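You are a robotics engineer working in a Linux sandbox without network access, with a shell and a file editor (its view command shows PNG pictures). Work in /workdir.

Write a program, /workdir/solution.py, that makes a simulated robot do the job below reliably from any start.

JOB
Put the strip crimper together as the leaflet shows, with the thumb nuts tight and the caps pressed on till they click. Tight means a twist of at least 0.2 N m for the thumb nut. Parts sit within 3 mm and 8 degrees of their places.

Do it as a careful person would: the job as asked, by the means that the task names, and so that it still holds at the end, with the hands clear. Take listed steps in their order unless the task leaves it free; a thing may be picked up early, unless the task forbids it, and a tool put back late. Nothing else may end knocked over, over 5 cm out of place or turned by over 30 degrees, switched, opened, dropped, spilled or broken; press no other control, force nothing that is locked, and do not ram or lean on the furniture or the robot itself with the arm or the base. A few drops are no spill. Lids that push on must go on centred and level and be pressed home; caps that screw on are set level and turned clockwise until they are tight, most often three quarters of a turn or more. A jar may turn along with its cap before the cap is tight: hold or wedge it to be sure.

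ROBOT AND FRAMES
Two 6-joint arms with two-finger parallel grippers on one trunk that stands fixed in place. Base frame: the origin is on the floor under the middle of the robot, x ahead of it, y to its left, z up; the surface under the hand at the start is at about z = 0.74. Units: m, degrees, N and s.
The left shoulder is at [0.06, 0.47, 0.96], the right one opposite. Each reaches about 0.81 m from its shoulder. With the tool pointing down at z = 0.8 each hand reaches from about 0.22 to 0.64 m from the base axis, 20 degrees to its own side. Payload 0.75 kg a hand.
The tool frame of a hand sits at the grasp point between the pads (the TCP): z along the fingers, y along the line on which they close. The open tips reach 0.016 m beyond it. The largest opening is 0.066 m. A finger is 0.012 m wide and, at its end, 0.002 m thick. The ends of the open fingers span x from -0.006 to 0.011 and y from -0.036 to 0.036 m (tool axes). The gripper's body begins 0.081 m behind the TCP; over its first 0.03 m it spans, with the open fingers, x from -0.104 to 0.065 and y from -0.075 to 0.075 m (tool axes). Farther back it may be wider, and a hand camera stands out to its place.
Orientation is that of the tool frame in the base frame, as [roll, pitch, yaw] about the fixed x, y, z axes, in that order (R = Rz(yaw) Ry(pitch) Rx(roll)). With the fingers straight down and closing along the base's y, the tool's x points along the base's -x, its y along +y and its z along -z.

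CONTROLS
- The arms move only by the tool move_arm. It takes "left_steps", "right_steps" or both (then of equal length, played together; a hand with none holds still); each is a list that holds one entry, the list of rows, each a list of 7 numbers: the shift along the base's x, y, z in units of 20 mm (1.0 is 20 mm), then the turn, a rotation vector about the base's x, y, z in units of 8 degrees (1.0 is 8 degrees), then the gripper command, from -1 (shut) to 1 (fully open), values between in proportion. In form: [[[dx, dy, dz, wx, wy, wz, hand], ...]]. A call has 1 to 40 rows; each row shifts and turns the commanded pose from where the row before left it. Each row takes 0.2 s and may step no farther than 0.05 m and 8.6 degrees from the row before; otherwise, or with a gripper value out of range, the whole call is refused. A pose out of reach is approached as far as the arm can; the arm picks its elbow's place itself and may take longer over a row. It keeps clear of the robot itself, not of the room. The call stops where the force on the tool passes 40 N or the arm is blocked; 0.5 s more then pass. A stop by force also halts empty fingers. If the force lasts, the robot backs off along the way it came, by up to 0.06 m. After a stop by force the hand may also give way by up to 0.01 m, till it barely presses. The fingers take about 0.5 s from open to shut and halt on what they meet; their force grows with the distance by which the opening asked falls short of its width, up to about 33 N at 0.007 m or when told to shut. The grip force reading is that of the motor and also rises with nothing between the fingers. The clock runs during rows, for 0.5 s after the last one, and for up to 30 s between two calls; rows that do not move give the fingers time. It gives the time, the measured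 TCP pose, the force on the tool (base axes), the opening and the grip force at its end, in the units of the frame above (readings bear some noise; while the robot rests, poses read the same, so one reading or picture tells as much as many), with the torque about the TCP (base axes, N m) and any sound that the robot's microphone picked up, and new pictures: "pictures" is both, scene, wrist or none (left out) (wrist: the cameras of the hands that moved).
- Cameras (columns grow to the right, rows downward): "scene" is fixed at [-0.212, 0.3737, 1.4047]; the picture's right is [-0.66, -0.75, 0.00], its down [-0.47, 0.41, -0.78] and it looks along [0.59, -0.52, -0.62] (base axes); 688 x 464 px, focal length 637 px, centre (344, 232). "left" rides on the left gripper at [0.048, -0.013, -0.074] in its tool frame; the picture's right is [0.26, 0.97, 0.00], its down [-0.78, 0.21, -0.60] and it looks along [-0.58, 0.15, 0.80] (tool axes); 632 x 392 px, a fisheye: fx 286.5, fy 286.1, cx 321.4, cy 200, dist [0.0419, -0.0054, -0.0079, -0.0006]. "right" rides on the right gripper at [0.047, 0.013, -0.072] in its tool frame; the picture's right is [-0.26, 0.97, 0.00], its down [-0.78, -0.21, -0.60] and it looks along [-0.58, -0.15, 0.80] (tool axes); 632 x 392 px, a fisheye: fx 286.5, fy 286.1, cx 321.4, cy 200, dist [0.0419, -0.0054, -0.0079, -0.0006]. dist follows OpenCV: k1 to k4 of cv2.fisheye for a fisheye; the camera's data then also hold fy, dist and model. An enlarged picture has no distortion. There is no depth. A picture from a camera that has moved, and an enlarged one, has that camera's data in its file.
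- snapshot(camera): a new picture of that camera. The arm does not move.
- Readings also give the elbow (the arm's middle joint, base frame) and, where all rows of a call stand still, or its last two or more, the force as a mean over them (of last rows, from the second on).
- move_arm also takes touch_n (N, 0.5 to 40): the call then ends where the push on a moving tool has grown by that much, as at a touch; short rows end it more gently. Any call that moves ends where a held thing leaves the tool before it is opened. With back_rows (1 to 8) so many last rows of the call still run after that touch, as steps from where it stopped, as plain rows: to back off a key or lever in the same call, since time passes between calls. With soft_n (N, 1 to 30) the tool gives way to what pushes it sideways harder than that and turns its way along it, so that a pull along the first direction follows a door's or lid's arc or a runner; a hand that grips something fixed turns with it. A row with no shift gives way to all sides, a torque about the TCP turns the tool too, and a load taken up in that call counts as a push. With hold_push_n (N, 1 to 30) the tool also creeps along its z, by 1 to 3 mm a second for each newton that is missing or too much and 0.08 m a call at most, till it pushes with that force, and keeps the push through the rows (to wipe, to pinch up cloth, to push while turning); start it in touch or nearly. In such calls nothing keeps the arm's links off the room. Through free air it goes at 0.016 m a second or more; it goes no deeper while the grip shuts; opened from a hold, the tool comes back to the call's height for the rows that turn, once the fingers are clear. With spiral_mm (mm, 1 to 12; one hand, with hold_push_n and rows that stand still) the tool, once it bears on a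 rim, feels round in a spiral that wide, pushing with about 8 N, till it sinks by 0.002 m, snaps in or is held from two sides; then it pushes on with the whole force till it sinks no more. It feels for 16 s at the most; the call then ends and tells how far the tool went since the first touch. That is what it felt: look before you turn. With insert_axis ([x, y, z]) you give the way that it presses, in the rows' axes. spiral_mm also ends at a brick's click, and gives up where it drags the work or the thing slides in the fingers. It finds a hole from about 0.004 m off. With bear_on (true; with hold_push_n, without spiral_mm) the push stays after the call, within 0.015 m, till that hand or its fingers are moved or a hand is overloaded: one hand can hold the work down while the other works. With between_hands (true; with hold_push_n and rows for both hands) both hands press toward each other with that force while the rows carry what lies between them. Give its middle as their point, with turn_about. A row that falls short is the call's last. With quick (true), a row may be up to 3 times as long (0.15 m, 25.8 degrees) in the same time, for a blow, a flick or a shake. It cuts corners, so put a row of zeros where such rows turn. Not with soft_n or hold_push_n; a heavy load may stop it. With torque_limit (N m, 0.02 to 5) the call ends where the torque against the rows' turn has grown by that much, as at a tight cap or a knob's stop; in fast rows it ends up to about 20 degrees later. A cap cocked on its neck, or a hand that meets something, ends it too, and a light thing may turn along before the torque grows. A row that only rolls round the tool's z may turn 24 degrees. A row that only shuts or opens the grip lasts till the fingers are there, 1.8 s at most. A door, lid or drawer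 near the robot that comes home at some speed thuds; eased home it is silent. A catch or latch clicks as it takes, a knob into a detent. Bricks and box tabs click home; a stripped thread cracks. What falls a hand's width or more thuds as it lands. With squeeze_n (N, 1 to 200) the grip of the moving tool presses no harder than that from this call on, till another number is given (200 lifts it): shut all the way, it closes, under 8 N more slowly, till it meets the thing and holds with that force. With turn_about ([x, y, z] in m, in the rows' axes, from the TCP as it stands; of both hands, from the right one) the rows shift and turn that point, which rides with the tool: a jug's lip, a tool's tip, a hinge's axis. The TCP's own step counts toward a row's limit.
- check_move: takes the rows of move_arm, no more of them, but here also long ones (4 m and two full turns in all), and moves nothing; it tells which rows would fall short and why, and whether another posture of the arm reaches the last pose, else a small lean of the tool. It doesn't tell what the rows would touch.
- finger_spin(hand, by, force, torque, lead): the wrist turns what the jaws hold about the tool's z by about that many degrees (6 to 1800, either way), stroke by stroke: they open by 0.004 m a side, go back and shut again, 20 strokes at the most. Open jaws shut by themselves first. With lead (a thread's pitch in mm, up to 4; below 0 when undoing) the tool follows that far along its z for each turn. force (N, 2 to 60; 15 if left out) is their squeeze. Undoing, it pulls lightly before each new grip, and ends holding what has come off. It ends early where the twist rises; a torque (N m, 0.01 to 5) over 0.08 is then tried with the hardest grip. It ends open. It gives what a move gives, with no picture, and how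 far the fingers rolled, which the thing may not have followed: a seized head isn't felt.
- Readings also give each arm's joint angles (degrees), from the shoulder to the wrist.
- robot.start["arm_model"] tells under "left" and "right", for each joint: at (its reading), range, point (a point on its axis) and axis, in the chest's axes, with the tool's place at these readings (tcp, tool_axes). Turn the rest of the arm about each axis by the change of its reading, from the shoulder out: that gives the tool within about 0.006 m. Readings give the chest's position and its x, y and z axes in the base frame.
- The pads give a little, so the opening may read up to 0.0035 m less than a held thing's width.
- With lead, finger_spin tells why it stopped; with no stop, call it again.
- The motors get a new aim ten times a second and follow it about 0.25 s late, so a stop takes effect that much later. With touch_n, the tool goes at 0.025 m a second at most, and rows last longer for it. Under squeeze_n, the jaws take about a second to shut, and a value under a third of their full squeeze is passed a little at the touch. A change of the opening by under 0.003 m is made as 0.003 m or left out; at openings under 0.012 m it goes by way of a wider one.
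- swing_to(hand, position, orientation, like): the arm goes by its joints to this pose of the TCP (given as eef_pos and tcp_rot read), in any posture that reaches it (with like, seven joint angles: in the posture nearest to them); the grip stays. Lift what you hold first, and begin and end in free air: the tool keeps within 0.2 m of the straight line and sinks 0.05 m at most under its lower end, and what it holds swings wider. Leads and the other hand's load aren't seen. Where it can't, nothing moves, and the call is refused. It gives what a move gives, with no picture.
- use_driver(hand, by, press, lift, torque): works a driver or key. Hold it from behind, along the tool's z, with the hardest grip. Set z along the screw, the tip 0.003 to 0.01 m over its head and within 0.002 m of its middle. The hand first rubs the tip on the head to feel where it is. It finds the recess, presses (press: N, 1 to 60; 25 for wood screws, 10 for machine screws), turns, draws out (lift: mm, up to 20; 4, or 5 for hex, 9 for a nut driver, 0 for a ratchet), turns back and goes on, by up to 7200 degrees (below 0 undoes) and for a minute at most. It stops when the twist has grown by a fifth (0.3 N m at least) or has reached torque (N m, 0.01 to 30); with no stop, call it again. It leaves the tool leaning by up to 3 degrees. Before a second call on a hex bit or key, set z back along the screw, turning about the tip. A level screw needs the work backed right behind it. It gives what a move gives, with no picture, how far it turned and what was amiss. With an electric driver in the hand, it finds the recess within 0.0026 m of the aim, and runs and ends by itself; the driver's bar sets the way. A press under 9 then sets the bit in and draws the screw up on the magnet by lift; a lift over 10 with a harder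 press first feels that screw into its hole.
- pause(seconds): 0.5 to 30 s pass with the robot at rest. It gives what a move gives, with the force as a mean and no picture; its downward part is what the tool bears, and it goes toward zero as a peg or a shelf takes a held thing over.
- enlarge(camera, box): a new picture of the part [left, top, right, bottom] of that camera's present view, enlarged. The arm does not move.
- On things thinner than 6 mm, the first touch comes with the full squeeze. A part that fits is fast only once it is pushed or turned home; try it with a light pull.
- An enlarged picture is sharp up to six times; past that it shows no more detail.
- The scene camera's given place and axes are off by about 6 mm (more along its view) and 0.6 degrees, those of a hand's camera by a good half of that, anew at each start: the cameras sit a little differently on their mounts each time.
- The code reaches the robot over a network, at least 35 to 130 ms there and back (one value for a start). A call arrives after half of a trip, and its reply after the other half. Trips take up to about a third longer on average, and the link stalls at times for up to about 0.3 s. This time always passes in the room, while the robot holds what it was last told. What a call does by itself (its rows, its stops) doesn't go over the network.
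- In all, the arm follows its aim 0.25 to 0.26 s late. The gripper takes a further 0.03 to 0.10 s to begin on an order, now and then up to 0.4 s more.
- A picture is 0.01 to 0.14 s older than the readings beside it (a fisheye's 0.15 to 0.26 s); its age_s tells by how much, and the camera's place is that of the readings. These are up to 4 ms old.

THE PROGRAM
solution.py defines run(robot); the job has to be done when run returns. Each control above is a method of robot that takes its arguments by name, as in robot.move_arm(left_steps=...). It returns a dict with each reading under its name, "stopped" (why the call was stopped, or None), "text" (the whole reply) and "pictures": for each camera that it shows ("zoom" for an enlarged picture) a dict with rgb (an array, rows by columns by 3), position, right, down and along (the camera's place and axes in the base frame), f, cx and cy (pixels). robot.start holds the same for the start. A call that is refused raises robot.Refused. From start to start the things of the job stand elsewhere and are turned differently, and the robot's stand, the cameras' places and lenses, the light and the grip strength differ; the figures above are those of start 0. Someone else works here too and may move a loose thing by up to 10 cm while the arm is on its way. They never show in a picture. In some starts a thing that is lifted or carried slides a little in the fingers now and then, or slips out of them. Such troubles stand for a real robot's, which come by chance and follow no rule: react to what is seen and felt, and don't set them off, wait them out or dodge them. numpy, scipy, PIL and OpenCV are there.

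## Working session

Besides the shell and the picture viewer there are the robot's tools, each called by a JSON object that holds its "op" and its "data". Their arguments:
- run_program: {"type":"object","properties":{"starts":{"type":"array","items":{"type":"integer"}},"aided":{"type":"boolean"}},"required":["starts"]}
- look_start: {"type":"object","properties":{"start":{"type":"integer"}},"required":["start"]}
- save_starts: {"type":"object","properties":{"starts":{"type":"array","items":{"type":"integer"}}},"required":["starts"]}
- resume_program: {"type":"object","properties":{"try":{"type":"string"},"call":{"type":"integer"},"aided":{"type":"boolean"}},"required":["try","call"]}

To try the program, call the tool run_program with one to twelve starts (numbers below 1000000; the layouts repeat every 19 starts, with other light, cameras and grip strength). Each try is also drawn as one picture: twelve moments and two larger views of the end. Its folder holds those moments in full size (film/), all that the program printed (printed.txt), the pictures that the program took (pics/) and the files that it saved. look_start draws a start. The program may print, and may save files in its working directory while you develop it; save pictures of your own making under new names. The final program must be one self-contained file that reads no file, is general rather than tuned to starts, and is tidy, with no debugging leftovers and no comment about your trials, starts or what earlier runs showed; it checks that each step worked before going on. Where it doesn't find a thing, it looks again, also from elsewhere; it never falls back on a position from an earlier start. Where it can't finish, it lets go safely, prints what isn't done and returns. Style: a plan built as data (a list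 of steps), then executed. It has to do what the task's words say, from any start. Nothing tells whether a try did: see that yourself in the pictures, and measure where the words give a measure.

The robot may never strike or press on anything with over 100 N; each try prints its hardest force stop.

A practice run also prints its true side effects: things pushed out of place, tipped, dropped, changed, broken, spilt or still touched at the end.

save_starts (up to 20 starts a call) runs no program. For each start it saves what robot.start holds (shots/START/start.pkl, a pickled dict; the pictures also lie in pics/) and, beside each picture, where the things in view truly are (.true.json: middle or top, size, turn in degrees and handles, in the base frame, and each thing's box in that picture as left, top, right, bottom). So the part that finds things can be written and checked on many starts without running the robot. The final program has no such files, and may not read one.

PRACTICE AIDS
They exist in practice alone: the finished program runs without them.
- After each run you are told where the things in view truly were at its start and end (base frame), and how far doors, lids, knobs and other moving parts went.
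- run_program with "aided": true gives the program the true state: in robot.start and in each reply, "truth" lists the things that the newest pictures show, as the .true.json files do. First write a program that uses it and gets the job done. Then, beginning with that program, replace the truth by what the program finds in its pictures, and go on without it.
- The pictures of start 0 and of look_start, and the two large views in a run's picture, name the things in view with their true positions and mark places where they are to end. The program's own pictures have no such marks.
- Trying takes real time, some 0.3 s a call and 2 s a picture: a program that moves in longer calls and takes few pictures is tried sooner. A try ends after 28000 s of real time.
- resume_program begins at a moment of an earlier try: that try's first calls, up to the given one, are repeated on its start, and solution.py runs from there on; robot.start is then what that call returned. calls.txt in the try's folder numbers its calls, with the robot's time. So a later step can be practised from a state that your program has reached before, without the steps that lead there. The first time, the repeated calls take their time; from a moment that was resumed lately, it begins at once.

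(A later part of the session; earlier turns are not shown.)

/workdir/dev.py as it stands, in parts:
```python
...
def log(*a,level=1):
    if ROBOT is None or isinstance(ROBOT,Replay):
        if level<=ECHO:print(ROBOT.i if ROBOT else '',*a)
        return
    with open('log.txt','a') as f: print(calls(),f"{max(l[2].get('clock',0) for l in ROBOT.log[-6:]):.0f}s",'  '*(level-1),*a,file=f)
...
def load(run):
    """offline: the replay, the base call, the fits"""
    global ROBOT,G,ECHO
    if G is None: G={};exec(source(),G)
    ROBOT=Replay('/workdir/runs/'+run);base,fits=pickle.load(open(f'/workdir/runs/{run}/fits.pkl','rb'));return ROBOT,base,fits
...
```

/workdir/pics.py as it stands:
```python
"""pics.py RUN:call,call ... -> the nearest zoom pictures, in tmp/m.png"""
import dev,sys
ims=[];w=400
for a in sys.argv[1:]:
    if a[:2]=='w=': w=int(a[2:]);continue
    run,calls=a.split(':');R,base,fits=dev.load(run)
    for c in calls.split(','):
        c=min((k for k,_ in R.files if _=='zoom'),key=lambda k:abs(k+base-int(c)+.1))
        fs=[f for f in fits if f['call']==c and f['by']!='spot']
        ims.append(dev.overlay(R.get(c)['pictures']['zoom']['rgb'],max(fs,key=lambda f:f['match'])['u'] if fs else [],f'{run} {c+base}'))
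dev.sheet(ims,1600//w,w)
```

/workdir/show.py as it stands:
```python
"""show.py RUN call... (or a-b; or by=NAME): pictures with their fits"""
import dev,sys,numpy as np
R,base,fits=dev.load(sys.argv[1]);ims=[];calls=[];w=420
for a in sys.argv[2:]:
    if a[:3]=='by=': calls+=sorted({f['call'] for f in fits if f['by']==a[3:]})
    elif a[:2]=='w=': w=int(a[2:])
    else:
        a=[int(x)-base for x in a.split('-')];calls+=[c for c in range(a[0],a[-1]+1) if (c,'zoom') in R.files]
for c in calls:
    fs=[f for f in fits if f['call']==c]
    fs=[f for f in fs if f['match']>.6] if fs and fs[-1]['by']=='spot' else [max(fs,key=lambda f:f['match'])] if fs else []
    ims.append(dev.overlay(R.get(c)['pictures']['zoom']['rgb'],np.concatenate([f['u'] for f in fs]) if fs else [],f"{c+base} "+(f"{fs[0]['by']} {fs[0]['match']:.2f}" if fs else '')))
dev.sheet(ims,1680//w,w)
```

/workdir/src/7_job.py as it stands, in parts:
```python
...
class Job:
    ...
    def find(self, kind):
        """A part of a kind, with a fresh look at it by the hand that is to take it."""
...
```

```bash
cd /workdir && cat src/4_arm.py
```

```text
# ------------------------------------------------------------------------------------------------ the arms

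Look = namedtuple('Look', 'arm q opening picture')


class Arm:
    """One arm.  `q` are joint readings; the true joints lie `offsets` from them."""
    JOINTS = [0, 1, 3, 4, 5, 6]
    STIFFNESS = np.array([26, 160, 136, 6, 22, 6])     # N m / rad
    STARTING = np.array([1, 2, 5, .5, 1, .3])    # what it costs in precision to set each joint moving

    def __init__(self, robot, side):
        self.robot, self.side = robot, side
        model, chest = robot.start['arm_model'][side], np.array(robot.start['chest position'])
        self.q = self.q_model = np.radians(model['at'])[self.JOINTS]
        self.limits = np.radians(model['range'])[self.JOINTS].T
        self.limits[0, 4] = 8 * DEG     # a straight wrist would have to spin to follow a line
        self.points = np.array(model['point'])[self.JOINTS] + chest
        self.axes = unit(np.array(model['axis'])[self.JOINTS])
        self.tool = pose(Rotation.from_matrix(np.transpose(model['tool_axes'])).as_matrix(), model['tcp'] + chest)
        self.shoulder = self.points[1]
        self.heard = ''
        self.read(robot.start)
        self.aim = None
        self.grip = WIDEST
        # A joint stops short of its aim by its sag and by its friction; both are learnt as the arm moves.
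        self.lag = np.radians([[0, -.7, -.45, 0, 0, 0], [.15, .62, .48, .15, .25, .15]]).T
        self.lag_doubt = np.tile(np.diag(np.radians([.2, .1]) ** 2), (6, 1, 1))
        self.offsets = np.zeros(6)
        self.gains = np.ones(3)     # these take the cast out of its camera's colours
        camera = robot.start['pictures'][side]
        self.fisheye = Picture(camera)
        axes = Rotation.from_matrix(np.transpose([camera['right'], camera['down'], camera['along']])).as_matrix()
        self.mount = inv(self.hand()) @ pose(axes, camera['position'])

    # ---- kinematics

    def tcp(self, q, with_jacobian=False):
        T, axes, points = np.eye(4), [], []
        for axis, point, angle in zip(self.axes, self.points, q - self.q_model):
            axes.append(T[:3, :3] @ axis)
            points.append(apply(T, point))
            T = T @ turn(axis * angle, point)
        T = T @ self.tool
        return (T, np.c_[axes, np.cross(axes, T[:3, 3] - points)].T) if with_jacobian else T

    def joints_for_tcp(self, goal, q):
        for _ in range(30):
            T, J = self.tcp(q, True)
            error = np.r_[rotvec(goal[:3, :3] @ T[:3, :3].T), goal[:3, 3] - T[:3, 3]]
            if abs(error).max() < 1e-6:
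                return q
            step = np.linalg.solve(J.T @ J + 1e-6 * np.eye(6), J.T @ error)
            q = q + step * min(1, .4 / abs(step).max())
        return None

    def hand(self, q=None):
        return self.tcp((self.q if q is None else q) + self.offsets) @ TIPS

    def camera(self, q=None):
        return self.hand(q) @ self.mount

    def solve(self, hand, near=None):
        """The joint readings at which the hand has this pose, or None if it is out of easy reach."""
        wrist = apply(hand @ inv(TIPS) @ inv(self.tool), self.points[4]) - self.shoulder
        if norm(wrist) > (.591 if near is None else .602):
            return None
        bearing = np.arctan2(wrist[1], wrist[0])
        seed = np.array([np.sign(self.axes[0, 2]) * bearing, .5, 1, 0, 1.4, 0]) if near is None else near + self.offsets
        q = self.joints_for_tcp(hand @ inv(TIPS), seed)
        if q is None:
            return None
        q = wrap(q - self.offsets)
        margin = (12 if near is None else 1) * DEG
        return q if (q > self.limits[0] + margin).all() and (q < self.limits[1] - margin).all() else None

    def joints_near(self, hand, near):
        q = self.solve(hand, near)
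        if q is None:
            raise Trouble(f'the {self.side} hand cannot reach {hand[:3, 3].round(2)}')
        return q

    def bearing(self, point):
        return np.arctan2(*(point - self.shoulder)[1::-1])

    def reach(self, point):
        return norm((point - self.shoulder)[..., :2])

    # ---- moving

    def read(self, reply):
        self.reply = reply
        R = Rotation.from_euler('xyz', reply[f'{self.side}_tcp_rot'], degrees=True).as_matrix()
        rounded = np.radians(reply[f'{self.side}_joint angles'])[self.JOINTS]
        q = self.joints_for_tcp(pose(R, reply[f'{self.side}_eef_pos']), rounded)
        self.q = rounded if q is None else q
        self.heard += reply.get('heard') or ''
        self.opening = reply[f'{self.side}_opening']
        self.force = np.array(reply[f'{self.side}_ft_force'])
        self.twist = reply[f'{self.side}_moment'][2]

    def anchor(self):
        """Gives the robot an aim that is known here: the one that keeps the arm where it is."""
        self.aim = self.tcp(self.q + self.lag[:, 0])
        angles = Rotation.from_matrix(self.aim[:3, :3]).as_euler('xyz', degrees=True)
        with suppress(self.robot.Refused):  # as it is next to the robot's body, where the aim is about that anyway
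            self.read(self.robot.swing_to(hand=self.side, position=self.aim[:3, 3].tolist(),
                                          orientation=angles.tolist(), like=self.reply[f'{self.side}_joint angles']))

    def send(self, aims, swift=False, **options):
        rows = []
        for aim in aims:
            step = np.r_[(aim[:3, 3] - self.aim[:3, 3]) / .02, rotvec(aim[:3, :3] @ self.aim[:3, :3].T) / (8 * DEG)]
            count = int(max(norm(step[:3]) / 2.45, norm(step[3:]) / (2.95 if swift else 1.06))) + 1
            rows += [[*map(float, step / count), float(2 * self.grip / WIDEST - 1)]] * count
            self.aim = aim
        for first in range(0, len(rows), 40):
            self.read(self.robot.move_arm(**{f'{self.side}_steps': [rows[first:first + 40]]}, **options))
            if self.reply['stopped']:
                raise Trouble(f'the {self.side} arm was stopped: {self.reply["stopped"]}')
            if 'out of reach' in self.reply['text']:
                raise Trouble(f'the {self.side} arm fell short')

    def follow(self, path, free=True, **options):
        """Goes through joint readings, aiming beyond each by what the joint will lag; learns that in `free` air."""
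        q, way, aims = self.q, np.zeros(6), []
        for goal in path:
            way = np.where(abs(goal - q) > .02 * DEG / len(path), np.sign(goal - q), way)
            q = goal
            aims.append(q + self.lag[:, 0] + way * self.lag[:, 1])
        moved, pace = abs(q - self.q).max(), abs(q - ([self.q] + list(path))[-2]).max()
        self.send([self.tcp(aim) for aim in aims + aims[-1:]], **options)
        self.lag_doubt += np.diag(np.radians([.01 + .4 * moved, .003 + .03 * moved]) ** 2)
        for k in np.flatnonzero(way * free):
            h, P = np.array([1, way[k]]), self.lag_doubt[k]
            gain = P @ h / (h @ P @ h + (.07 * DEG + .04 * pace) ** 2)
            self.lag[k] += gain * (aims[-1][k] - self.q[k] - h @ self.lag[k])
            P -= np.outer(gain, h @ P)
        log('follow', len(path), 'err', ((self.q - q) / DEG).round(2), 'way', way.astype(int), 'F', self.force, level=2)  #D
        if self.reply.get('heard'): log('heard', self.reply['heard'], self.opening)  #D

    def rest(self, rows=1, grip=None):
        """Stays where it is without pushing; the fingers may open or shut."""
        self.grip = self.grip if grip is None else min(grip, WIDEST)
        self.follow([self.q] * rows)

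    def travel(self, hand):
        """Goes to a pose in a straight line, turning as the joints' ranges allow; for long ways through free air."""
        start, goal = self.hand()[:3, 3], self.joints_near(hand, None)
        rows = int(max(norm(hand[:3, 3] - start) / .04, abs(goal - self.q).max() / (7.5 * DEG))) + 1
        path = np.linspace(self.q, goal, rows + 1)
        for q, point in zip(path, np.linspace(start, hand[:3, 3], rows + 1)):
            straight = self.solve(pose(self.hand(q)[:3, :3], point), q)
            q[:] = q if straight is None else straight
        self.follow(path[1:])

    def glide(self, hand, pace=.012, free=True):
        """Goes to a pose near by along a straight line, at most `pace` in a row."""
        start, path = self.hand(), [self.q]
        way = untwist(inv(start) @ hand)
        count = int(max(norm(way[3:]) / pace, norm(way[:3]) / (6 * DEG))) + 1
        for k in range(count):
            path.append(self.joints_near(start @ twist(way * (k + 1) / count), path[-1]))
        self.follow(path[1:], free)

    def nudge(self, hand, focus, rows=1, free=True):
        """A small, exact move of the point `focus` of the hand.  Joints that it can do without stay stuck."""
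        now = self.hand()
        at = apply(now, focus)
        tcp, J = self.tcp(self.q + self.offsets, True)
        J[3:] += np.cross(J[:3].T, at - tcp[:3, 3]).T
        weight = 1 / np.array([.35 * DEG] * 3 + [.1 * MM, .1 * MM, .4 * MM])
        J, error = J * weight[:, None], np.r_[rotvec(hand[:3, :3] @ now[:3, :3].T), apply(hand, focus) - at] * weight

        def attempt(moving):
            step = np.zeros(6)
            step[moving] = np.linalg.lstsq(J[:, moving], error, rcond=None)[0]
            return norm(J @ step - error) ** 2 + self.STARTING @ moving, step
        step = min((attempt(np.array(moving)) for moving in product((False, True), repeat=6)), key=lambda a: a[0])[1]
        self.follow(np.linspace(self.q, self.q + step, rows + 1)[1:], free)

    def push(self, hand, force, rows=3):
        """Makes for a pose near by and bears down there with a force."""
        goal = self.joints_near(hand, self.q)
        load = -force * self.tcp(goal + self.offsets, True)[1][5] / self.STIFFNESS
        aim = self.tcp(goal + self.lag[:, 0] + np.tanh(load / (.3 * DEG)) * self.lag[:, 1] + load)
        way = untwist(inv(self.aim) @ aim)
        self.send([self.aim @ twist(way * (k + 1) / rows) for k in range(rows)])

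    def haul(self, way):
        """Shifts the hand against a steady drag, bearing harder on each joint that stays behind."""
        start, load, count = self.hand(), np.zeros(6), int(norm(way) / .003) + 1
        for k in *range(1, count), count, count, count:
            goal = self.joints_near(shift(way * k / count) @ start, self.q)
            self.send([self.tcp(goal + self.lag[:, 0] + load)] * 2)
            load += .6 * (goal - self.q)
            log('haul', ((self.hand() - start)[:3, 3] / MM).round(1), (load / DEG).round(1), self.force, level=2)  #D

    def roll(self, to, pace=23 * DEG, **options):
        """Turns the last joint alone; as its reading grows, a hand that points down turns clockwise."""
        angle = to - self.joints_for_tcp(self.aim, self.q)[5]
        count = min(int(abs(angle) / pace) + 1, 40)
        self.send([self.aim @ turn(EZ * angle * (k + 1) / count) for k in range(count)], swift=True, **options)

    def place(self, hand, focus, within):
        """Brings the point `focus` of the hand to within a distance, sideways, of where it is at a pose."""
        self.glide(hand)
        for _ in range(5):
            error = apply(self.hand(), focus) - apply(hand, focus)
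            log('place', (error / MM).round(2), level=2)  #D
            if norm(error[:2]) < within and abs(error[2]) < max(2 * within, MM):
                break
            self.nudge(hand, focus)

    def over(self, hand, height):
        """The pose straight above another with the fingertips at a height, drawn in if the arm needs that."""
        lifted, inward = shift(EZ * max(height - hand[2, 3], 0)) @ hand, -radial(self.bearing(hand[:3, 3]))
        goals = (shift(inward * back) @ lifted for back in np.arange(0, .05, .005))
        return next((goal for goal in goals if self.solve(goal) is not None), lifted)

    def rise(self, height):
        if self.hand()[2, 3] < height - 5 * MM:
            self.glide(self.over(self.hand(), height), .025)

    # ---- looking

    def look(self, point=None, radius=None):
        """An enlarged picture: of a ball round a point, or else of the view past the fingers."""
        centre, half = np.array([self.fisheye.centre[0], 130]), 130
        if point is not None:
            X = apply(inv(self.camera()), point)
            centre, half = self.fisheye.pixel(X), int(np.clip(radius / norm(X) * self.fisheye.focal[0], 40, 190))
        corner = np.clip(np.round(centre) - half, 0, self.fisheye.size - 2 * half)
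        reply = self.robot.enlarge(camera=self.side, box=[int(v) for v in (*corner, *(corner + 2 * half))])
        return Look(self, self.q, self.opening, Picture(reply['pictures']['zoom'], self.gains))

    def view(self, point, distance, yaw=None, lean=-22 * DEG):
        """A pose of the hand that shows a point past the fingers, leaning by `lean` or as much more as it takes."""
        yaw = self.bearing(point) if yaw is None else yaw
        for lean in np.arange(lean, 40 * DEG, 3 * DEG):
            camera = pose(downward(yaw, lean)) @ self.mount
            hand = pose(downward(yaw, lean), point - apply(camera, distance * np.array([0, -.24, .97])))
            if self.solve(hand) is not None:
                return hand
        raise Trouble(f'the {self.side} camera cannot be brought to see {point.round(2)}')

    def covers(self, opening):
        """Tells which points, in the camera's axes, the fingers hide."""
        return lambda X: behind_fingers(apply(self.mount, X), self.mount[:3, 3], opening)
```

```bash
cd /workdir && sed -n '1,200p' runs/033_start11/log.txt | cut -c1-220 | head -40; echo ------; tail -32 runs/033_start5/log.txt | cut -c1-220; echo -----;  tail -28 runs/033_start9/log.txt | cut -c1-220
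```

```text
2 3s    follow 8 err [-0.26 -0.62  0.12 -0.18  0.13 -0.3 ] way [-1 -1  1 -1 -1 -1] F [7.2 1.5 1.5]
3 4s    follow 1 err [ 0.01  0.16 -0.1   0.12  0.02 -0.13] way [-1  1 -1  1  1 -1] F [-6.2  0.3 -4. ]
6 7s    follow 6 err [-0.06 -0.34  0.05 -0.1  -0.21 -0.03] way [-1 -1  1 -1 -1 -1] F [ 7.7 -2.1  1.1]
7 8s    follow 1 err [ 0.02  0.21 -0.15 -0.06  0.16 -0.06] way [-1  1 -1  1  1 -1] F [-5.8  1.9 -2.1]
9 10s    follow 6 err [ 0.21  0.04  0.2  -0.09 -0.21  0.25] way [ 1  1 -1  1  1  1] F [-8.2  2.7 -1.9]
11 12s    follow 5 err [-0.04  0.15  0.08  0.1  -0.06 -0.23] way [ 1  1 -1  1  1  1] F [-12.9   7.2  -4.2]
13 14s    follow 4 err [ 0.19  0.07 -0.06 -0.03  0.01 -0.11] way [ 1  1 -1  1  1  1] F [-11.3   9.2  -2.5]
15 15s    follow 3 err [ 0.17  0.03 -0.11 -0.04  0.3   0.27] way [ 1  1 -1 -1 -1  1] F [-9.6 12.8 -2.9]
17 17s    follow 5 err [ 0.11 -0.1   0.55  0.17 -0.31 -0.11] way [ 1  1 -1 -1  1  1] F [-4.9 17.8 -4.3]
19 20s    follow 12 err [-0.25 -0.27 -0.29  0.06  0.34  0.03] way [-1 -1  1  1  1 -1] F [ 7.4 -2.1 -0.1]
20 24s    follow 12 err [ 0.19  0.36 -0.02 -0.15 -0.07  0.01] way [ 1  1 -1  1  1  1] F [-12.8 -12.8  -5.2]
22 25s    follow 4 err [-0.3   0.42  0.37 -0.07 -0.27  0.27] way [-1 -1  1  1  1 -1] F [12.9  7.3  0.5]
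24 27s    follow 4 err [-0.08 -0.15 -0.2  -0.05  0.05  0.13] way [-1  1 -1 -1  1 -1] F [-14.2  -5.4  -3.8]
26 29s    follow 6 err [ 0.3   0.06 -0.28  0.05  0.1  -0.07] way [-1 -1  1 -1 -1 -1] F [11.1  2.2  1.7]
28 31s    follow 4 err [-0.05 -0.01  0.17  0.01 -0.06  0.06] way [-1  1 -1 -1  1 -1] F [-13.5   1.   -3. ]
30 32s    follow 4 err [-0.07 -0.22  0.45  0.33 -0.33  0.02] way [-1 -1  1 -1 -1 -1] F [11.7 -4.6  2.2]
32 34s    follow 5 err [-0.05 -0.   -0.09 -0.17  0.13  0.15] way [-1  1 -1 -1  1 -1] F [-14.3   6.8  -4.3]
34 40s    follow 15 err [ 0.52 -0.29  0.47 -0.17 -0.17  0.14] way [ 1  1 -1  1  1  1] F [-10.1 -10.3  -5.2]
35 40s    base right 0.83
36 43s    follow 9 err [-0.01  0.25 -0.06 -0.03 -0.05 -0.23] way [-1  1  1  1 -1  1] F [0.6 1.3 4.1]
37 43s    base right 0.9
38 46s    follow 9 err [-0.01  0.11 -0.09 -0.02 -0.06  0.01] way [ 1 -1  1 -1 -1 -1] F [ 7.3  6.6 -1.5]
39 46s    base right 0.88
40 50s    follow 11 err [-0.09 -0.09 -0.37  0.25  0.44  0.17] way [-1  1 -1  1  1 -1] F [-8.5 -7.7 -1. ]
41 50s    base right 0.92
42 52s    follow 8 err [-0.09 -0.12  0.24 -0.12 -0.18 -0.11] way [ 1  1 -1 -1  1  1] F [ -8.6 -10.8   0. ]
43 52s    base right 0.94
44 56s    follow 10 err [ 0.15 -0.53 -0.19 -0.11  0.39  0.16] way [-1 -1  1  1  1 -1] F [ 7.1  1.7 -0.3]
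45 59s    follow 11 err [ 0.1  -0.01  0.3  -0.   -0.19  0.06] way [ 1  1 -1  1  1 -1] F [-6.1 11.4 -4.5]
46 59s    base left 0.87
47 62s    follow 7 err [-0.1   0.59 -0.09 -0.06  0.11 -0.02] way [-1 -1  1  1 -1 -1] F [ 9.3 -9.3  1.4]
48 62s    base left 0.85
48 62s  calibrated 7 [ 0.4337 -0.1049  0.7545] 62.8 [-1.8  0.1  0.2  2.1 -1.3 -0.9] [-1.6  0.8 -1.2  4.5 -2.   2.9]
48 62s  trays (array([0.44, 0.16]), np.float64(0.0)) (array([ 0.4  , -0.372]), np.float64(0.0)) gains [0.93 0.91 0.91] [0.92 0.92 0.93]
48 62s  stock 20 bronze c 0.37,0.08 0.99; bronze c 0.32,-0.29 0.99; steel bu 0.52,0.08 0.98; thumb nu 0.56,0.14 0.98; red cap 0.44,-0.54 0.98; green ca 0.44,0.15 0.97; green ca 0.34,-0.55 0.97; thumb nu 0.44,0.25 0.97; g
48 62s  === step 0 spacer sleeve
49 79s    follow 6 err [-0.16 -0.33  0.46 -0.02 -0.36 -0.08] way [-1  1 -1 -1  1  1] F [-16.   11.   -1.2]
50 79s  grasp thumb nut left yaw 0 lean 13  cost 3.8
51 82s    follow 6 err [-0.19  0.97 -0.27  0.17 -0.02 -0.31] way [ 1 -1  1 -1 -1  1] F [ 16.5 -12.2  -1.9]
52 83s    follow 4 err [-0.01 -0.5   0.3   0.11 -0.23  0.13] way [ 1  1  1 -1 -1  1] F [ 0.5 -1.2  3.9]
------
162 308s    follow 5 err [-0.05 -0.16  0.01  0.09  0.1  -0.16] way [ 0 -1 -1  1  1 -1] F [ 0.5 -0.7 -6.5]
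163 311s    follow 11 err [ 0.1  -0.73  0.15  0.06 -0.33 -0.13] way [-1 -1  1 -1  1  1] F [ 9.2  1.9 -2.9]
165 311s  lies thumb nut [ 0.319 -0.542  0.742] 4:0.67 39:0.33 34:0.32 32:0.38 30:0.40 89:0.43 87:0.29 90:0.43 87:0.29 179:0.21
165 311s  spot [ 0.275 -0.364  0.74 ] 0.2
165 311s  roomy [ 0.355 -0.534  0.744] 0.2
165 311s  grasp bronze collar right yaw 160 lean -35 tumbled cost 1.9
166 322s    follow 11 err [ 0.2  -0.79 -0.39  1.42  0.36 -0.49] way [-1 -1  1 -1 -1 -1] F [ 4.5  2.8 -0.1]
167 323s  Traceback (most recent call last):
  File "solution.py", line 1989, in run
    try: _run(robot)
         ~~~~^^^^^^^
  File "solution.py", line 1979, in run
    TARGET[0]=90;part.tumbled=True;point=job.free_spot(part);job.pick(part);log('DROP laid');job.set_down(point);TARGET[0]=None
                                                             ~~~~~~~~^^^^^^
  File "solution.py", line 1451, in pick
    self.take(part, hand)
    ~~~~~~~~~^^^^^^^^^^^^
  File "solution.py", line 1412, in take
    arm.glide(above(part, hand, .016), .02)
    ~~~~~~~~~^^^^^^^^^^^^^^^^^^^^^^^^^^^^^^
  File "solution.py", line 623, in glide
    self.follow(path[1:], free)
    ~~~~~~~~~~~^^^^^^^^^^^^^^^^
  File "solution.py", line 591, in follow
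    self.send([self.tcp(aim) for aim in aims + aims[-1:]], **options)
    ~~~~~~~~~^^^^^^^^^^^^^^^^^^^^^^^^^^^^^^^^^^^^^^^^^^^^^^^^^^^^^^^^
  File "solution.py", line 1953, in send
    return _send(self,*a,**k)
  File "solution.py", line 581, in send
    raise Trouble(f'the {self.side} arm fell short')
<run_path>.Trouble: the right arm fell short

-----
157 294s  roomy [ 0.29  -0.298  0.74 ] 0.2
157 294s  grasp bronze collar right yaw 170 lean -35 tumbled cost 1.9
158 302s    follow 11 err [-0.33 -0.76 -0.48  1.62  0.24 -2.15] way [-1 -1  1 -1 -1 -1] F [ 5.9  6.5 -0.5]
159 303s  Traceback (most recent call last):
  File "solution.py", line 1989, in run
    try: _run(robot)
         ~~~~^^^^^^^
  File "solution.py", line 1979, in run
    TARGET[0]=90;part.tumbled=True;point=job.free_spot(part);job.pick(part);log('DROP laid');job.set_down(point);TARGET[0]=None
                                                             ~~~~~~~~^^^^^^
  File "solution.py", line 1451, in pick
    self.take(part, hand)
    ~~~~~~~~~^^^^^^^^^^^^
  File "solution.py", line 1412, in take
    arm.glide(above(part, hand, .016), .02)
    ~~~~~~~~~^^^^^^^^^^^^^^^^^^^^^^^^^^^^^^
  File "solution.py", line 623, in glide
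    self.follow(path[1:], free)
    ~~~~~~~~~~~^^^^^^^^^^^^^^^^
  File "solution.py", line 591, in follow
    self.send([self.tcp(aim) for aim in aims + aims[-1:]], **options)
    ~~~~~~~~~^^^^^^^^^^^^^^^^^^^^^^^^^^^^^^^^^^^^^^^^^^^^^^^^^^^^^^^^
  File "solution.py", line 1953, in send
    return _send(self,*a,**k)
  File "solution.py", line 581, in send
    raise Trouble(f'the {self.side} arm fell short')
<run_path>.Trouble: the right arm fell short
```

```bash
cd /workdir && sed -n '40,46p' runs/033_start11/log.txt | cut -c1-200; ls runs/033_start11 runs/033_start11/pics | head -60; tail -5 runs/033_start5/calls.txt | cut -c1-600; cat dev.py | head -120
```

```text
52 83s    follow 4 err [-0.01 -0.5   0.3   0.11 -0.23  0.13] way [ 1  1  1 -1 -1  1] F [ 0.5 -1.2  3.9]
53 83s  close 0.25 [-2.1 -3.   1.3]
53 83s  Traceback (most recent call last):
  File "solution.py", line 1989, in run
    try: _run(robot)
         ~~~~^^^^^^^
  File "solution.py", line 1975, in run
runs/033_start11:
calls.txt
ck_48.pkl
film
film.png
fits.pkl
log.pkl
log.txt
pics
printed.txt
solution.py

runs/033_start11/pics:
000_left.json
000_left.png
000_right.json
000_right.png
000_scene.json
000_scene.png
004_zoom.json
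004_zoom.png
009_zoom.json
009_zoom.png
012_zoom.json
012_zoom.png
014_zoom.json
014_zoom.png
016_zoom.json
016_zoom.png
019_zoom.json
019_zoom.png
021_zoom.json
021_zoom.png
025_zoom.json
025_zoom.png
027_zoom.json
027_zoom.png
030_zoom.json
030_zoom.png
032_zoom.json
032_zoom.png
034_zoom.json
034_zoom.png
037_zoom.json
037_zoom.png
039_zoom.json
039_zoom.png
042_zoom.json
042_zoom.png
044_zoom.json
044_zoom.png
047_zoom.json
047_zoom.png
049_zoom.json
049_zoom.png
052_zoom.json
052_zoom.png
056_zoom.json
056_zoom.png
058_zoom.json
163 311.0 s move_arm
164 311.1 s enlarge
165 311.5 s enlarge
166 322.1 s move_arm
167 322.9 s move_arm
"""dev harness: records calls, replays them offline"""
import pickle,glob,json,time,os,sys,numpy as np,cv2
np.set_printoptions(precision=4,suppress=True,linewidth=170)
def strip(r):
    d={k:v for k,v in r.items() if k!='pictures'}
    d['pictures']={c:{k:v for k,v in p.items() if k!='rgb'} for c,p in (r.get('pictures') or {}).items()};return d
class Rec:
    def __init__(s,robot):
        s._r=robot;s.start=robot.start;s.Refused=robot.Refused;s.log=[('start',{},strip(robot.start))];s.tag=None
    def __getattr__(s,n):
        if n[0]=='_': raise AttributeError(n)
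        f=getattr(s._r,n)
        def g(**kw):
            t=time.time();r=f(**kw);d=strip(r);d['wall']=time.time()-t;d['tag']=s.tag;s.log.append((n,kw,d));return r
        return g
    def save(s): pickle.dump(s.log,open('log.pkl','wb'))
class Replay:
    class Refused(Exception): pass
    def __init__(s,d):
        s.d=d;s.log=pickle.load(open(d+'/log.pkl','rb'));s.i=0;s.tag=None;s.files={}
        fs={c:sorted(glob.glob(f'{d}/pics/*_{c}.png'),key=lambda f:int(os.path.basename(f).split('_')[0])) for c in('zoom','left','right','scene')}
        for i,(n,kw,r) in list(enumerate(s.log))[::-1]:
            for c in r['pictures']:
                if fs[c]: s.files[i,c]=fs[c].pop()
        s.start=s.get(0)
    def get(s,i):
        r=dict(s.log[i][2]);r['pictures']={c:dict(p,rgb=cv2.imread(s.files[i,c])[...,::-1].copy()) for c,p in r['pictures'].items() if (i,c) in s.files};return r
    def __getattr__(s,n):
        if n[0]=='_': raise AttributeError(n)
        def g(**kw):
            s.i+=1;assert s.log[s.i][0]==n,(s.i,n,s.log[s.i][0]);return s.get(s.i)
        return g
def source(): return ''.join(open(f).read() for f in sorted(glob.glob(os.environ.get('SRC','/workdir/src')+'/*.py')))
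def truth(d):
    t=json.load(open(d));return t['things'] if isinstance(t,dict) else t
ROBOT=None;G=None;ECHO=1;BASE_CALLS=0
def calls(): return BASE_CALLS+len(ROBOT.log)-1
def log(*a,level=1):
    if ROBOT is None or isinstance(ROBOT,Replay):
        if level<=ECHO:print(ROBOT.i if ROBOT else '',*a)
        return
    with open('log.txt','a') as f: print(calls(),f"{max(l[2].get('clock',0) for l in ROBOT.log[-6:]):.0f}s",'  '*(level-1),*a,file=f)
def checkpoint(job,name):
    if ROBOT is None or isinstance(ROBOT,Replay): log('=== step',name);return
    ids={id(v):k for k,v in G.items() if isinstance(v,(type,G['Kind']))}
    class P(pickle.Pickler):
        def persistent_id(s,o): return 'robot' if o is ROBOT else ids.get(id(o))
    with open(f'ck_{calls()}.pkl','wb') as f: P(f).dump(job)
    log('=== step',name,G['PLAN'][name].kind.name if isinstance(name,int) else '');save_all()
def restore(fn):
    class U(pickle.Unpickler):
        def persistent_load(s,k): return ROBOT if k=='robot' else G[k]
    job=U(open(fn,'rb')).load()
    for a in job.arms: a.__dict__.setdefault('gains',np.ones(3))
    return job
FITS=[]
def hook():
    """records every edge fit for show.py"""
    P=G['Picture'];init=P.__init__
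    def new_init(s,d,*a): init(s,d,*a);s.call=len(ROBOT.log)-1
    P.__init__=new_init
    fe=G['fit_edges'];fp=G['fit_part'];ctx={}
    def fit_edges(picture,T,model,covered,*a,**k):
        fit=fe(picture,T,model,covered,*a,**k)
        f=sys._getframe(1);names=[]
        while f and len(names)<4: names.append(f.f_code.co_name);f=f.f_back
        def px(T):
            e=G['in_sight'](picture,T,model,covered);return picture.pixel(G['apply'](T,e[:,0])).astype(np.float16)
        FITS.append(dict(call=picture.call,by=[n for n in names if n!='fit_part'][0],T0=T,T=fit.T,match=fit.match,u=px(fit.T),**ctx));return fit
    def fit_part(look,kind,T,*a,**k):
        ctx.update(kind=kind.name,side=look.arm.side,q=look.q,opening=look.opening,offsets=look.arm.offsets,mount=look.arm.mount,world=T)
        try: return fp(look,kind,T,*a,**k)
        finally: ctx.clear()
    G['fit_edges']=fit_edges;G['fit_part']=fit_part
def save_all():
    ROBOT.save();pickle.dump((BASE_CALLS,FITS),open('fits.pkl','wb'))
def load(run):
    """offline: the replay, the base call, the fits"""
    global ROBOT,G,ECHO
    if G is None: G={};exec(source(),G)
    ROBOT=Replay('/workdir/runs/'+run);base,fits=pickle.load(open(f'/workdir/runs/{run}/fits.pkl','rb'));return ROBOT,base,fits
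class Zero:
    start=None
def look_of(R,f):
    if Zero.start is None: Zero.start=pickle.load(open('/workdir/shots/0/start.pkl','rb'))
    class S: start=dict(Zero.start,**{k:v for k,v in R.start.items() if k in('arm_model','chest position')})
    arm=G['Arm'](S,f['side']);arm.q,arm.offsets,arm.mount,arm.opening=f['q'],f['offsets'],f['mount'],f['opening']
    return G['Look'](arm,f['q'],f['opening'],G['Picture'](R.get(f['call'])['pictures']['zoom']))
def overlay(rgb,u,text=''):
    im=np.ascontiguousarray(rgb[...,::-1])
    for p in np.float32(u): cv2.circle(im,(int(p[0]*8+.5),int(p[1]*8+.5)),10,(255,0,255),-1,cv2.LINE_AA,3)
    cv2.putText(im,text,(4,20),0,.7,(0,255,255),2);return im
def sheet(ims,cols=4,w=420,fn='/workdir/tmp/m.png'):
    ims=[cv2.resize(i,(w,w),interpolation=cv2.INTER_AREA) for i in ims];cols=min(cols,len(ims));ims+=[ims[0]*0]*(-len(ims)%cols)
    cv2.imwrite(fn,np.vstack([np.hstack(ims[i:i+cols]) for i in range(0,len(ims),cols)]))
def first_job(run):
    R,base,fits=load(run);ck=sorted(glob.glob(f'/workdir/runs/{run}/ck_*.pkl'),key=lambda f:int(f.split('_')[-1][:-4]))
    return R,restore(ck[0]),int(ck[0].split('_')[-1][:-4]),fits
def job_at(run,call):
    R,base,fits=load(run);ck=sorted(glob.glob(f'/workdir/runs/{run}/ck_*.pkl'),key=lambda f:int(f.split('_')[-1][:-4]))
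    return R,restore([c for c in ck if int(c.split('_')[-1][:-4])<=call][-1]),fits
def look_at(R,job,c):
    """the look of call c, with the job's arms"""
    side=R.log[c][1]['camera'];arm=getattr(job,side)
    r=next(R.log[i][2] for i in range(c-1,-1,-1) if R.log[i][2].get(side+'_eef_pos'));arm.read(r)
    return G['Look'](arm,arm.q,arm.opening,G['Picture'](R.get(c)['pictures']['zoom'],arm.gains))
def survey_looks(R,job,end):
    cs=[c for c in range(end+1) if R.log[c][0]=='enlarge'];cs=[c for c in cs if R.log[c][1]['box'][2]-R.log[c][1]['box'][0]==260]
    return [look_at(R,job,c) for c in cs]
RUNS=['017_start0','017_start1','019_start192','017_start3','019_start194','017_start5','019_start196','017_start7','017_start8','019_start199','019_start200','019_start201','019_start202','019_start203','019_start204','017_start15','017_start16','019_start207','019_start208']
```

```bash
cd /workdir && python3 pics.py 033_start11:50,53 w=600 && python3 - <<'E'
import pickle
for r,c in (('033_start5',167),('033_start9',159)):
    L=pickle.load(open(f'/workdir/runs/{r}/log.pkl','rb'))
    t=L[c][2]['text']
    i=t.find('out of reach'); print(r, t[max(0,i-300):i+400].replace('\n',' | '))
    print(L[c][2]['right_eef_pos'],L[c][2]['right_tcp_rot'],L[c][2]['right_joint angles'])
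    print(L[c-1][2]['right_eef_pos'],L[c-1][2]['right_tcp_rot'],L[c-1][2]['right_joint angles'])
E
```

```text
033_start5 t_eef_pos: [0.28, -0.4387, 0.8671] | right_tcp_rot: [-176.2, -33.8, -26.7] | right_ft_force: [3.6, 3.2, -0.7] | right_moment: [0.05, 0.01, -0.1] | right_opening: 0.0368 | right_grasp_force: 0.1 | right_joint angles: [31.2, -22.9, 0.0, 162.1, -57.7, 31.1, -75.1] | right_elbow: [0.0071, -0.5017, 1.2589] | right hand out of reach, approached as far as the arm can: row 1 (row 1: the arm would meet the robot's body; short by 0.022 m and 2.0 degrees) | right joints allow a turn about the tool's z of: [250.0, 0.0] | chest position: [0.0001, -0.0003, 0.9598] | chest axes: [[1.0, 0.0, 0.0], [0.0, 1.0, 0.0], [0.0, 0.0, 1.0]]
[0.28, -0.4387, 0.8671] [-176.2, -33.8, -26.7] [31.2, -22.9, 0.0, 162.1, -57.7, 31.1, -75.1]
[0.2801, -0.4386, 0.8672] [-176.2, -33.8, -26.8] [31.2, -22.9, 0.0, 162.1, -57.7, 31.1, -75.1]
033_start9  | right_eef_pos: [0.3206, -0.3734, 0.8115] | right_tcp_rot: [178.9, -33.3, -4.7] | right_ft_force: [2.6, 0.6, 3.5] | right_moment: [0.14, 0.21, 0.02] | right_opening: 0.0367 | right_grasp_force: 0.2 | right_joint angles: [35.8, 2.9, 0.0, 155.1, -99.9, 22.1, -43.7] | right_elbow: [0.121, -0.4262, 1.257] | right hand out of reach, approached as far as the arm can: row 4 (row 4: the arm would meet the robot's body; short by 0.019 m and 0.0 degrees) | right joints allow a turn about the tool's z of: [220.0, -130.0] | chest position: [-0.0, -0.0, 0.9601] | chest axes: [[1.0, 0.0, 0.0], [0.0, 1.0, 0.0], [0.0, 0.0, 1.0]]
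[0.3206, -0.3734, 0.8115] [178.9, -33.3, -4.7] [35.8, 2.9, 0.0, 155.1, -99.9, 22.1, -43.7]
[0.3266, -0.3721, 0.8703] [179.5, -35.2, -4.8] [35.7, -11.7, 0.0, 152.5, -64.7, 25.0, -82.6]
```

View /workdir/tmp/m.png

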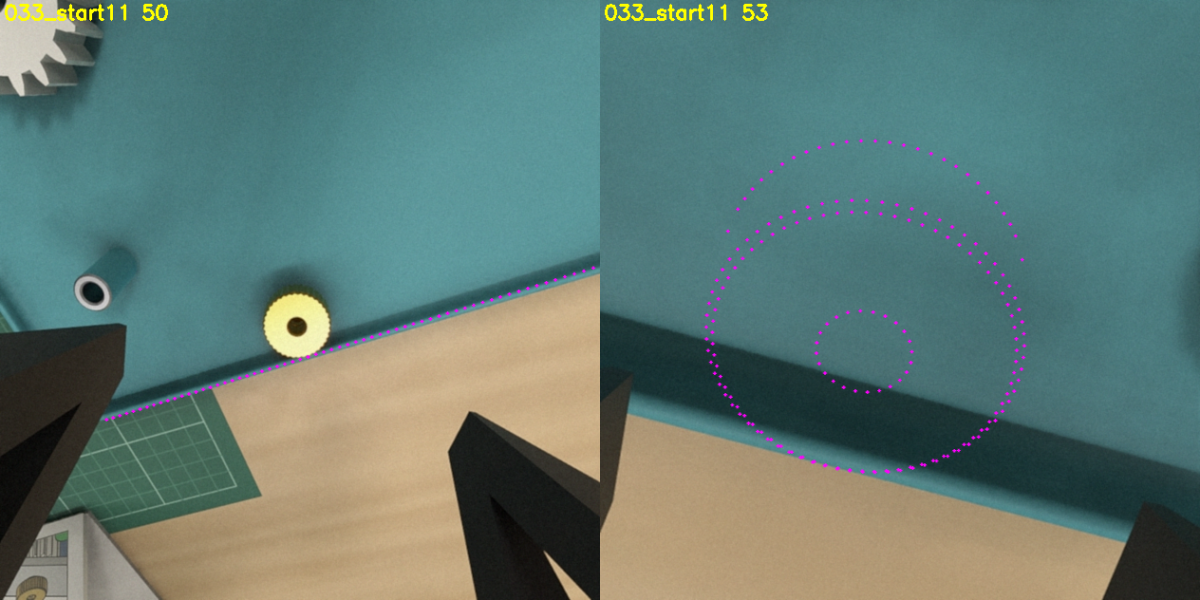

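```bash
cd /workdir && cat src/1_head.py src/2_vision.py
```

```text
"""Assembles the strip crimper.

The hand cameras do all the measuring: edge models of the fingers, the base and the parts are fitted to their
pictures.  The right hand assembles; what lies out of its reach is first set down where it can take it.
"""
from collections import namedtuple
from contextlib import contextmanager, suppress
from dataclasses import dataclass, replace
from itertools import cycle, product

import cv2
import numpy as np
from scipy.optimize import least_squares
from scipy.spatial.transform import Rotation

MM, DEG = 1e-3, np.pi / 180
EX, EY, EZ = np.eye(3)


from dev import log, checkpoint  #D
class Trouble(Exception):
    """A step did not work."""


# ---------------------------------------------------------------------------------------------------- poses

def rot(vector):
    return cv2.Rodrigues(np.asarray(vector, float))[0]


def rotvec(R):
    return Rotation.from_matrix(R).as_rotvec()


def pose(R=np.eye(3), p=(0, 0, 0)):
    T = np.eye(4)
    T[:3, :3], T[:3, 3] = R, p
    return T


def shift(p):
    return pose(p=p)


def turn(vector, about=(0, 0, 0)):
    R = rot(vector)
    return pose(R, about - R @ about)


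def twist(x):
    """The pose for six numbers: a rotation vector and a shift."""
    return pose(rot(x[:3]), x[3:])


def untwist(T):
    return np.r_[rotvec(T[:3, :3]), T[:3, 3]]


def inv(T):
    return pose(T[:3, :3].T, -T[:3, :3].T @ T[:3, 3])


def apply(T, points):
    return np.asarray(points) @ T[:3, :3].T + T[:3, 3]


def norm(v):
    return np.linalg.norm(v, axis=-1)


def unit(v):
    return v / (norm(v)[..., None] + 1e-15)


def radial(angle):
    return np.stack([np.cos(angle), np.sin(angle), np.zeros_like(angle)], -1)


def wrap(angle, period=2 * np.pi):
    return (angle + period / 2) % period - period / 2


def heading(T):
    return np.arctan2(T[1, 0], T[0, 0])


def tilt_of(T):
    return np.arctan2(norm(T[:2, 2]), T[2, 2])


def upright(p, yaw=0.):
    return pose(rot(EZ * yaw), p)


def downward(yaw, lean=0.):
    """A hand pointing down, its camera looking toward `yaw`, its fingertips leaning that way by `lean`."""
    return rot(EZ * yaw) @ rot(-EY * lean) @ np.diag([-1., 1, -1])


# ------------------------------------------------------------------------------------------ fitting edges

class Picture:
    """A fisheye or an enlarged picture of a hand camera."""

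    def __init__(self, data, gains=1.):
        self.rgb = np.asarray(data['rgb'])
        self.size = np.array(self.rgb.shape[1::-1])
        self.focal = np.array([data['f'], data.get('fy', data['f'])])
        self.centre = np.array([data['cx'], data['cy']]) - .5
        self.dist = data.get('dist')
        self.smooth = cv2.GaussianBlur(np.float32(self.rgb * gains), (0, 0), .8)

    def pixel(self, X):
        """Where points, given in the camera's axes, appear."""
        if self.dist is None:
            return X[..., :2] / np.maximum(X[..., 2:], MM) * self.focal + self.centre
        r = norm(X[..., :2]) + 1e-12
        angle = np.arctan2(r, X[..., 2])
        bent = angle * np.polyval([*self.dist[::-1], 1], angle ** 2)
        return X[..., :2] * (bent / r)[..., None] * self.focal + self.centre

    def shows(self, u, margin=3):
        inside = ((u > margin) & (u < self.size - 1 - margin)).all(-1)
        return inside if self.dist is None else inside & (norm(u - self.centre) < self.focal[0])

    def sample(self, u):
        flat = u.reshape(len(u), -1, 2).astype(np.float32)
        values = cv2.remap(self.smooth, flat[..., 0], flat[..., 1], cv2.INTER_LINEAR, borderMode=cv2.BORDER_REPLICATE)
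        return values.reshape(u.shape[:-1] + (3,))


# Edges are arrays [point, (place, direction, outward, cue), 3].  The cue weighs the steps in log red, green and
# blue from outside to inside; a cue of zeros takes any contrast.
ANY, DARKER, BLUER = (0, 0, 0), (-.3, -.3, -.3), (0, -1, 1)


def edges(place, direction, outward, cue=ANY):
    return np.stack(np.broadcast_arrays(place, unit(np.asarray(direction, float)), outward, cue), 1).astype(float)


def line(a, b, count, outward, cue=ANY):
    a, b = np.asarray(a, float), np.asarray(b, float)
    return edges(a + (b - a) * ((np.arange(count) + .5) / count)[:, None], b - a, outward, cue)


def circle(r, z, count=40, at=(0, 0)):
    e = radial((np.arange(count) + .5) * 2 * np.pi / count)
    return edges(r * e + [*at, z], np.cross(EZ, e), e)


def polygon(corners, z, per_side=1):
    """Edges along a closed outline that runs counter-clockwise."""
    a = np.c_[corners[:, :2], np.full(len(corners), z)]
    side = np.roll(a, -1, 0) - a
    return np.concatenate([edges(a + side * (k + .5) / per_side, side, np.cross(unit(side), EZ))
                           for k in range(per_side)])


def flanks(r, z0, z1, eye, count=10, at=(0, 0)):
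    """The two outlines of an upright cylinder as seen from `eye`."""
    d = eye[:2] - at
    if norm(d) < 1.3 * r:
        return np.zeros((0, 4, 3))
    sides = radial(np.arctan2(d[1], d[0]) + np.arccos(r / norm(d)) * np.array([1, -1]))
    return np.concatenate([line(r * e + [*at, z0], r * e + [*at, z1], count, e) for e in sides])


def behind_cylinders(X, eye, cylinders):
    """Which points are hidden by upright cylinders, given as (x, y, radius, bottom, top)."""
    d = eye - X
    hidden = np.zeros(len(X), bool)
    for x, y, r, z0, z1 in cylinders:
        o = X[:, :2] - [x, y]
        t0, t1 = np.sort([(z0 - X[:, 2]) / d[:, 2], (z1 - X[:, 2]) / d[:, 2]], 0).clip(0, 1)
        t = np.clip(-(o * d[:, :2]).sum(1) / (norm(d[:, :2]) ** 2 + 1e-12), t0, t1)
        hidden |= (t1 > t0) & (norm(o + t[:, None] * d[:, :2]) < r)
    return hidden


def behind_planes(X, eye, planes):
    """Which points are hidden by a convex body, given as rows (n, c) of n.x < c."""
    planes = np.asarray(planes)
    rate = (eye - X) @ planes[:, :3].T + 1e-12
    t = (planes[:, 3] - X @ planes[:, :3].T) / rate
    return np.where(rate < 0, t, 0).max(1).clip(0) < np.where(rate > 0, t, 1).min(1).clip(None, 1)


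def project(picture, T, e):
    """Edges in the picture: their points in the camera's axes, their pixels and their outward normals."""
    X = apply(T, e[:, 0])
    u = picture.pixel(X)
    along, out = (picture.pixel(X + 1e-5 * e[:, k] @ T[:3, :3].T) - u for k in (1, 2))
    n = unit(along[:, ::-1] * [1, -1])
    return X, u, n * np.where((out * n).sum(1) < 0, -1, 1)[:, None]


def steps_across(picture, u, n, cue, reach):
    """The contrast steps within `reach` pixels along each normal: their offsets and strengths."""
    s = np.arange(-reach - 1, reach + 1.01, .5)
    beside = (n[:, ::-1] * [1, -1])[:, None] * np.array([-1.5, 0, 1.5])[:, None]
    v = picture.sample((u[:, None] + beside)[:, :, None] + n[:, None, None] * s[:, None]).mean(1)
    step = (v[:, :-2] - v[:, 2:]) / (v.mean((1, 2), keepdims=True) + 30)
    cued = (np.log((v[:, :-2] + 20) / (v[:, 2:] + 20)) * cue[:, None]).sum(2).clip(0)
    g = np.where(cue.any(1)[:, None], cued, np.sqrt((step ** 2).mean(2)))
    a, b, c = g[:, :-2], g[:, 1:-1], g[:, 2:]
    peak = (b >= a) & (b > c) & (b > .012)
    return np.where(peak, s[2:-2] + .25 * (a - c) / np.minimum(a - 2 * b + c, -1e-9), 1e3), np.where(peak, b, 0)


def in_sight(picture, T, model, covered):
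    e = model(inv(T)[:3, 3])
    X = apply(T, e[:, 0])
    return e[picture.shows(picture.pixel(X)) & (X[:, 2] > .02) & ~covered(X)]


def best_pose(picture, poses, model, covered, reach):
    """Of some poses in the camera's axes, the one whose edges meet the most contrast."""
    def score(T):
        e = in_sight(picture, T, model, covered)
        if len(e) < 8:
            return 0
        offset, strength = steps_across(picture, *project(picture, T, e)[1:], e[:, 3], reach)
        return (np.sqrt(strength.clip(0, .08)) * np.exp(-(offset / reach) ** 2)).max(1).mean()
    return max(poses, key=score)


Fit = namedtuple('Fit', 'T match count info')


def fit_edges(picture, T, model, covered, spread, reach, prior=None, pivot=(0, 0, 0)):
    """Refines the pose `T` of a model in the camera's axes.

    `spread` is how far, in the model's axes and about `pivot`, the pose may be expected to lie from `prior`;
    `reach` is how far from each edge its picture is sought at first.
    Gives the pose, the share of edge points that were found, their number and the information on the pose.
    """
    prior, pivot = T if prior is None else prior, np.asarray(pivot, float)
    stiffness = np.diag(1 / np.asarray(spread) ** 2)
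    pixels = picture.focal[0] / norm(apply(T, pivot))
    finest = max(2.2, .3 * MM * pixels)
    widest = max(reach * pixels, finest)
    for reach in np.geomspace(widest, finest, 2 + int(1.3 * np.log2(widest / finest))):
        e = in_sight(picture, T, model, covered)
        if len(e) < 8:
            return Fit(T, 0., 0, stiffness)
        X, u, n = project(picture, T, e)
        offset, strength = steps_across(picture, u, n, e[:, 3], reach)
        trust = np.sqrt(strength.clip(0, .08) / .08 * strength / (strength.max(1, keepdims=True) + 1e-9))
        slide = np.stack([((picture.pixel(X + 1e-5 * T[:3, k]) - u) * n).sum(1) / 1e-5 for k in range(3)], 1)
        J = np.c_[np.cross(e[:, 0] - pivot, slide), slide]
        strain = untwist(shift(-pivot) @ inv(prior) @ T @ shift(pivot))
        x, rows = np.zeros(6), np.arange(len(e))
        for scale in np.geomspace(.7 * reach, .25 * reach, 6):
            weight = trust / (1 + ((offset - (J @ x)[:, None]) / scale) ** 2) ** 2
            best = weight.argmax(1)
            weighted = J.T * weight[rows, best] / (2 * scale) ** 2
            info = weighted @ J + stiffness
            x = np.linalg.solve(info, weighted @ offset[rows, best] - stiffness @ strain)
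        T = T @ shift(pivot) @ twist(x) @ shift(-pivot)
    return Fit(T, float((abs(offset[rows, best] - J @ x) < .45 * finest).mean()), len(e), info)
```

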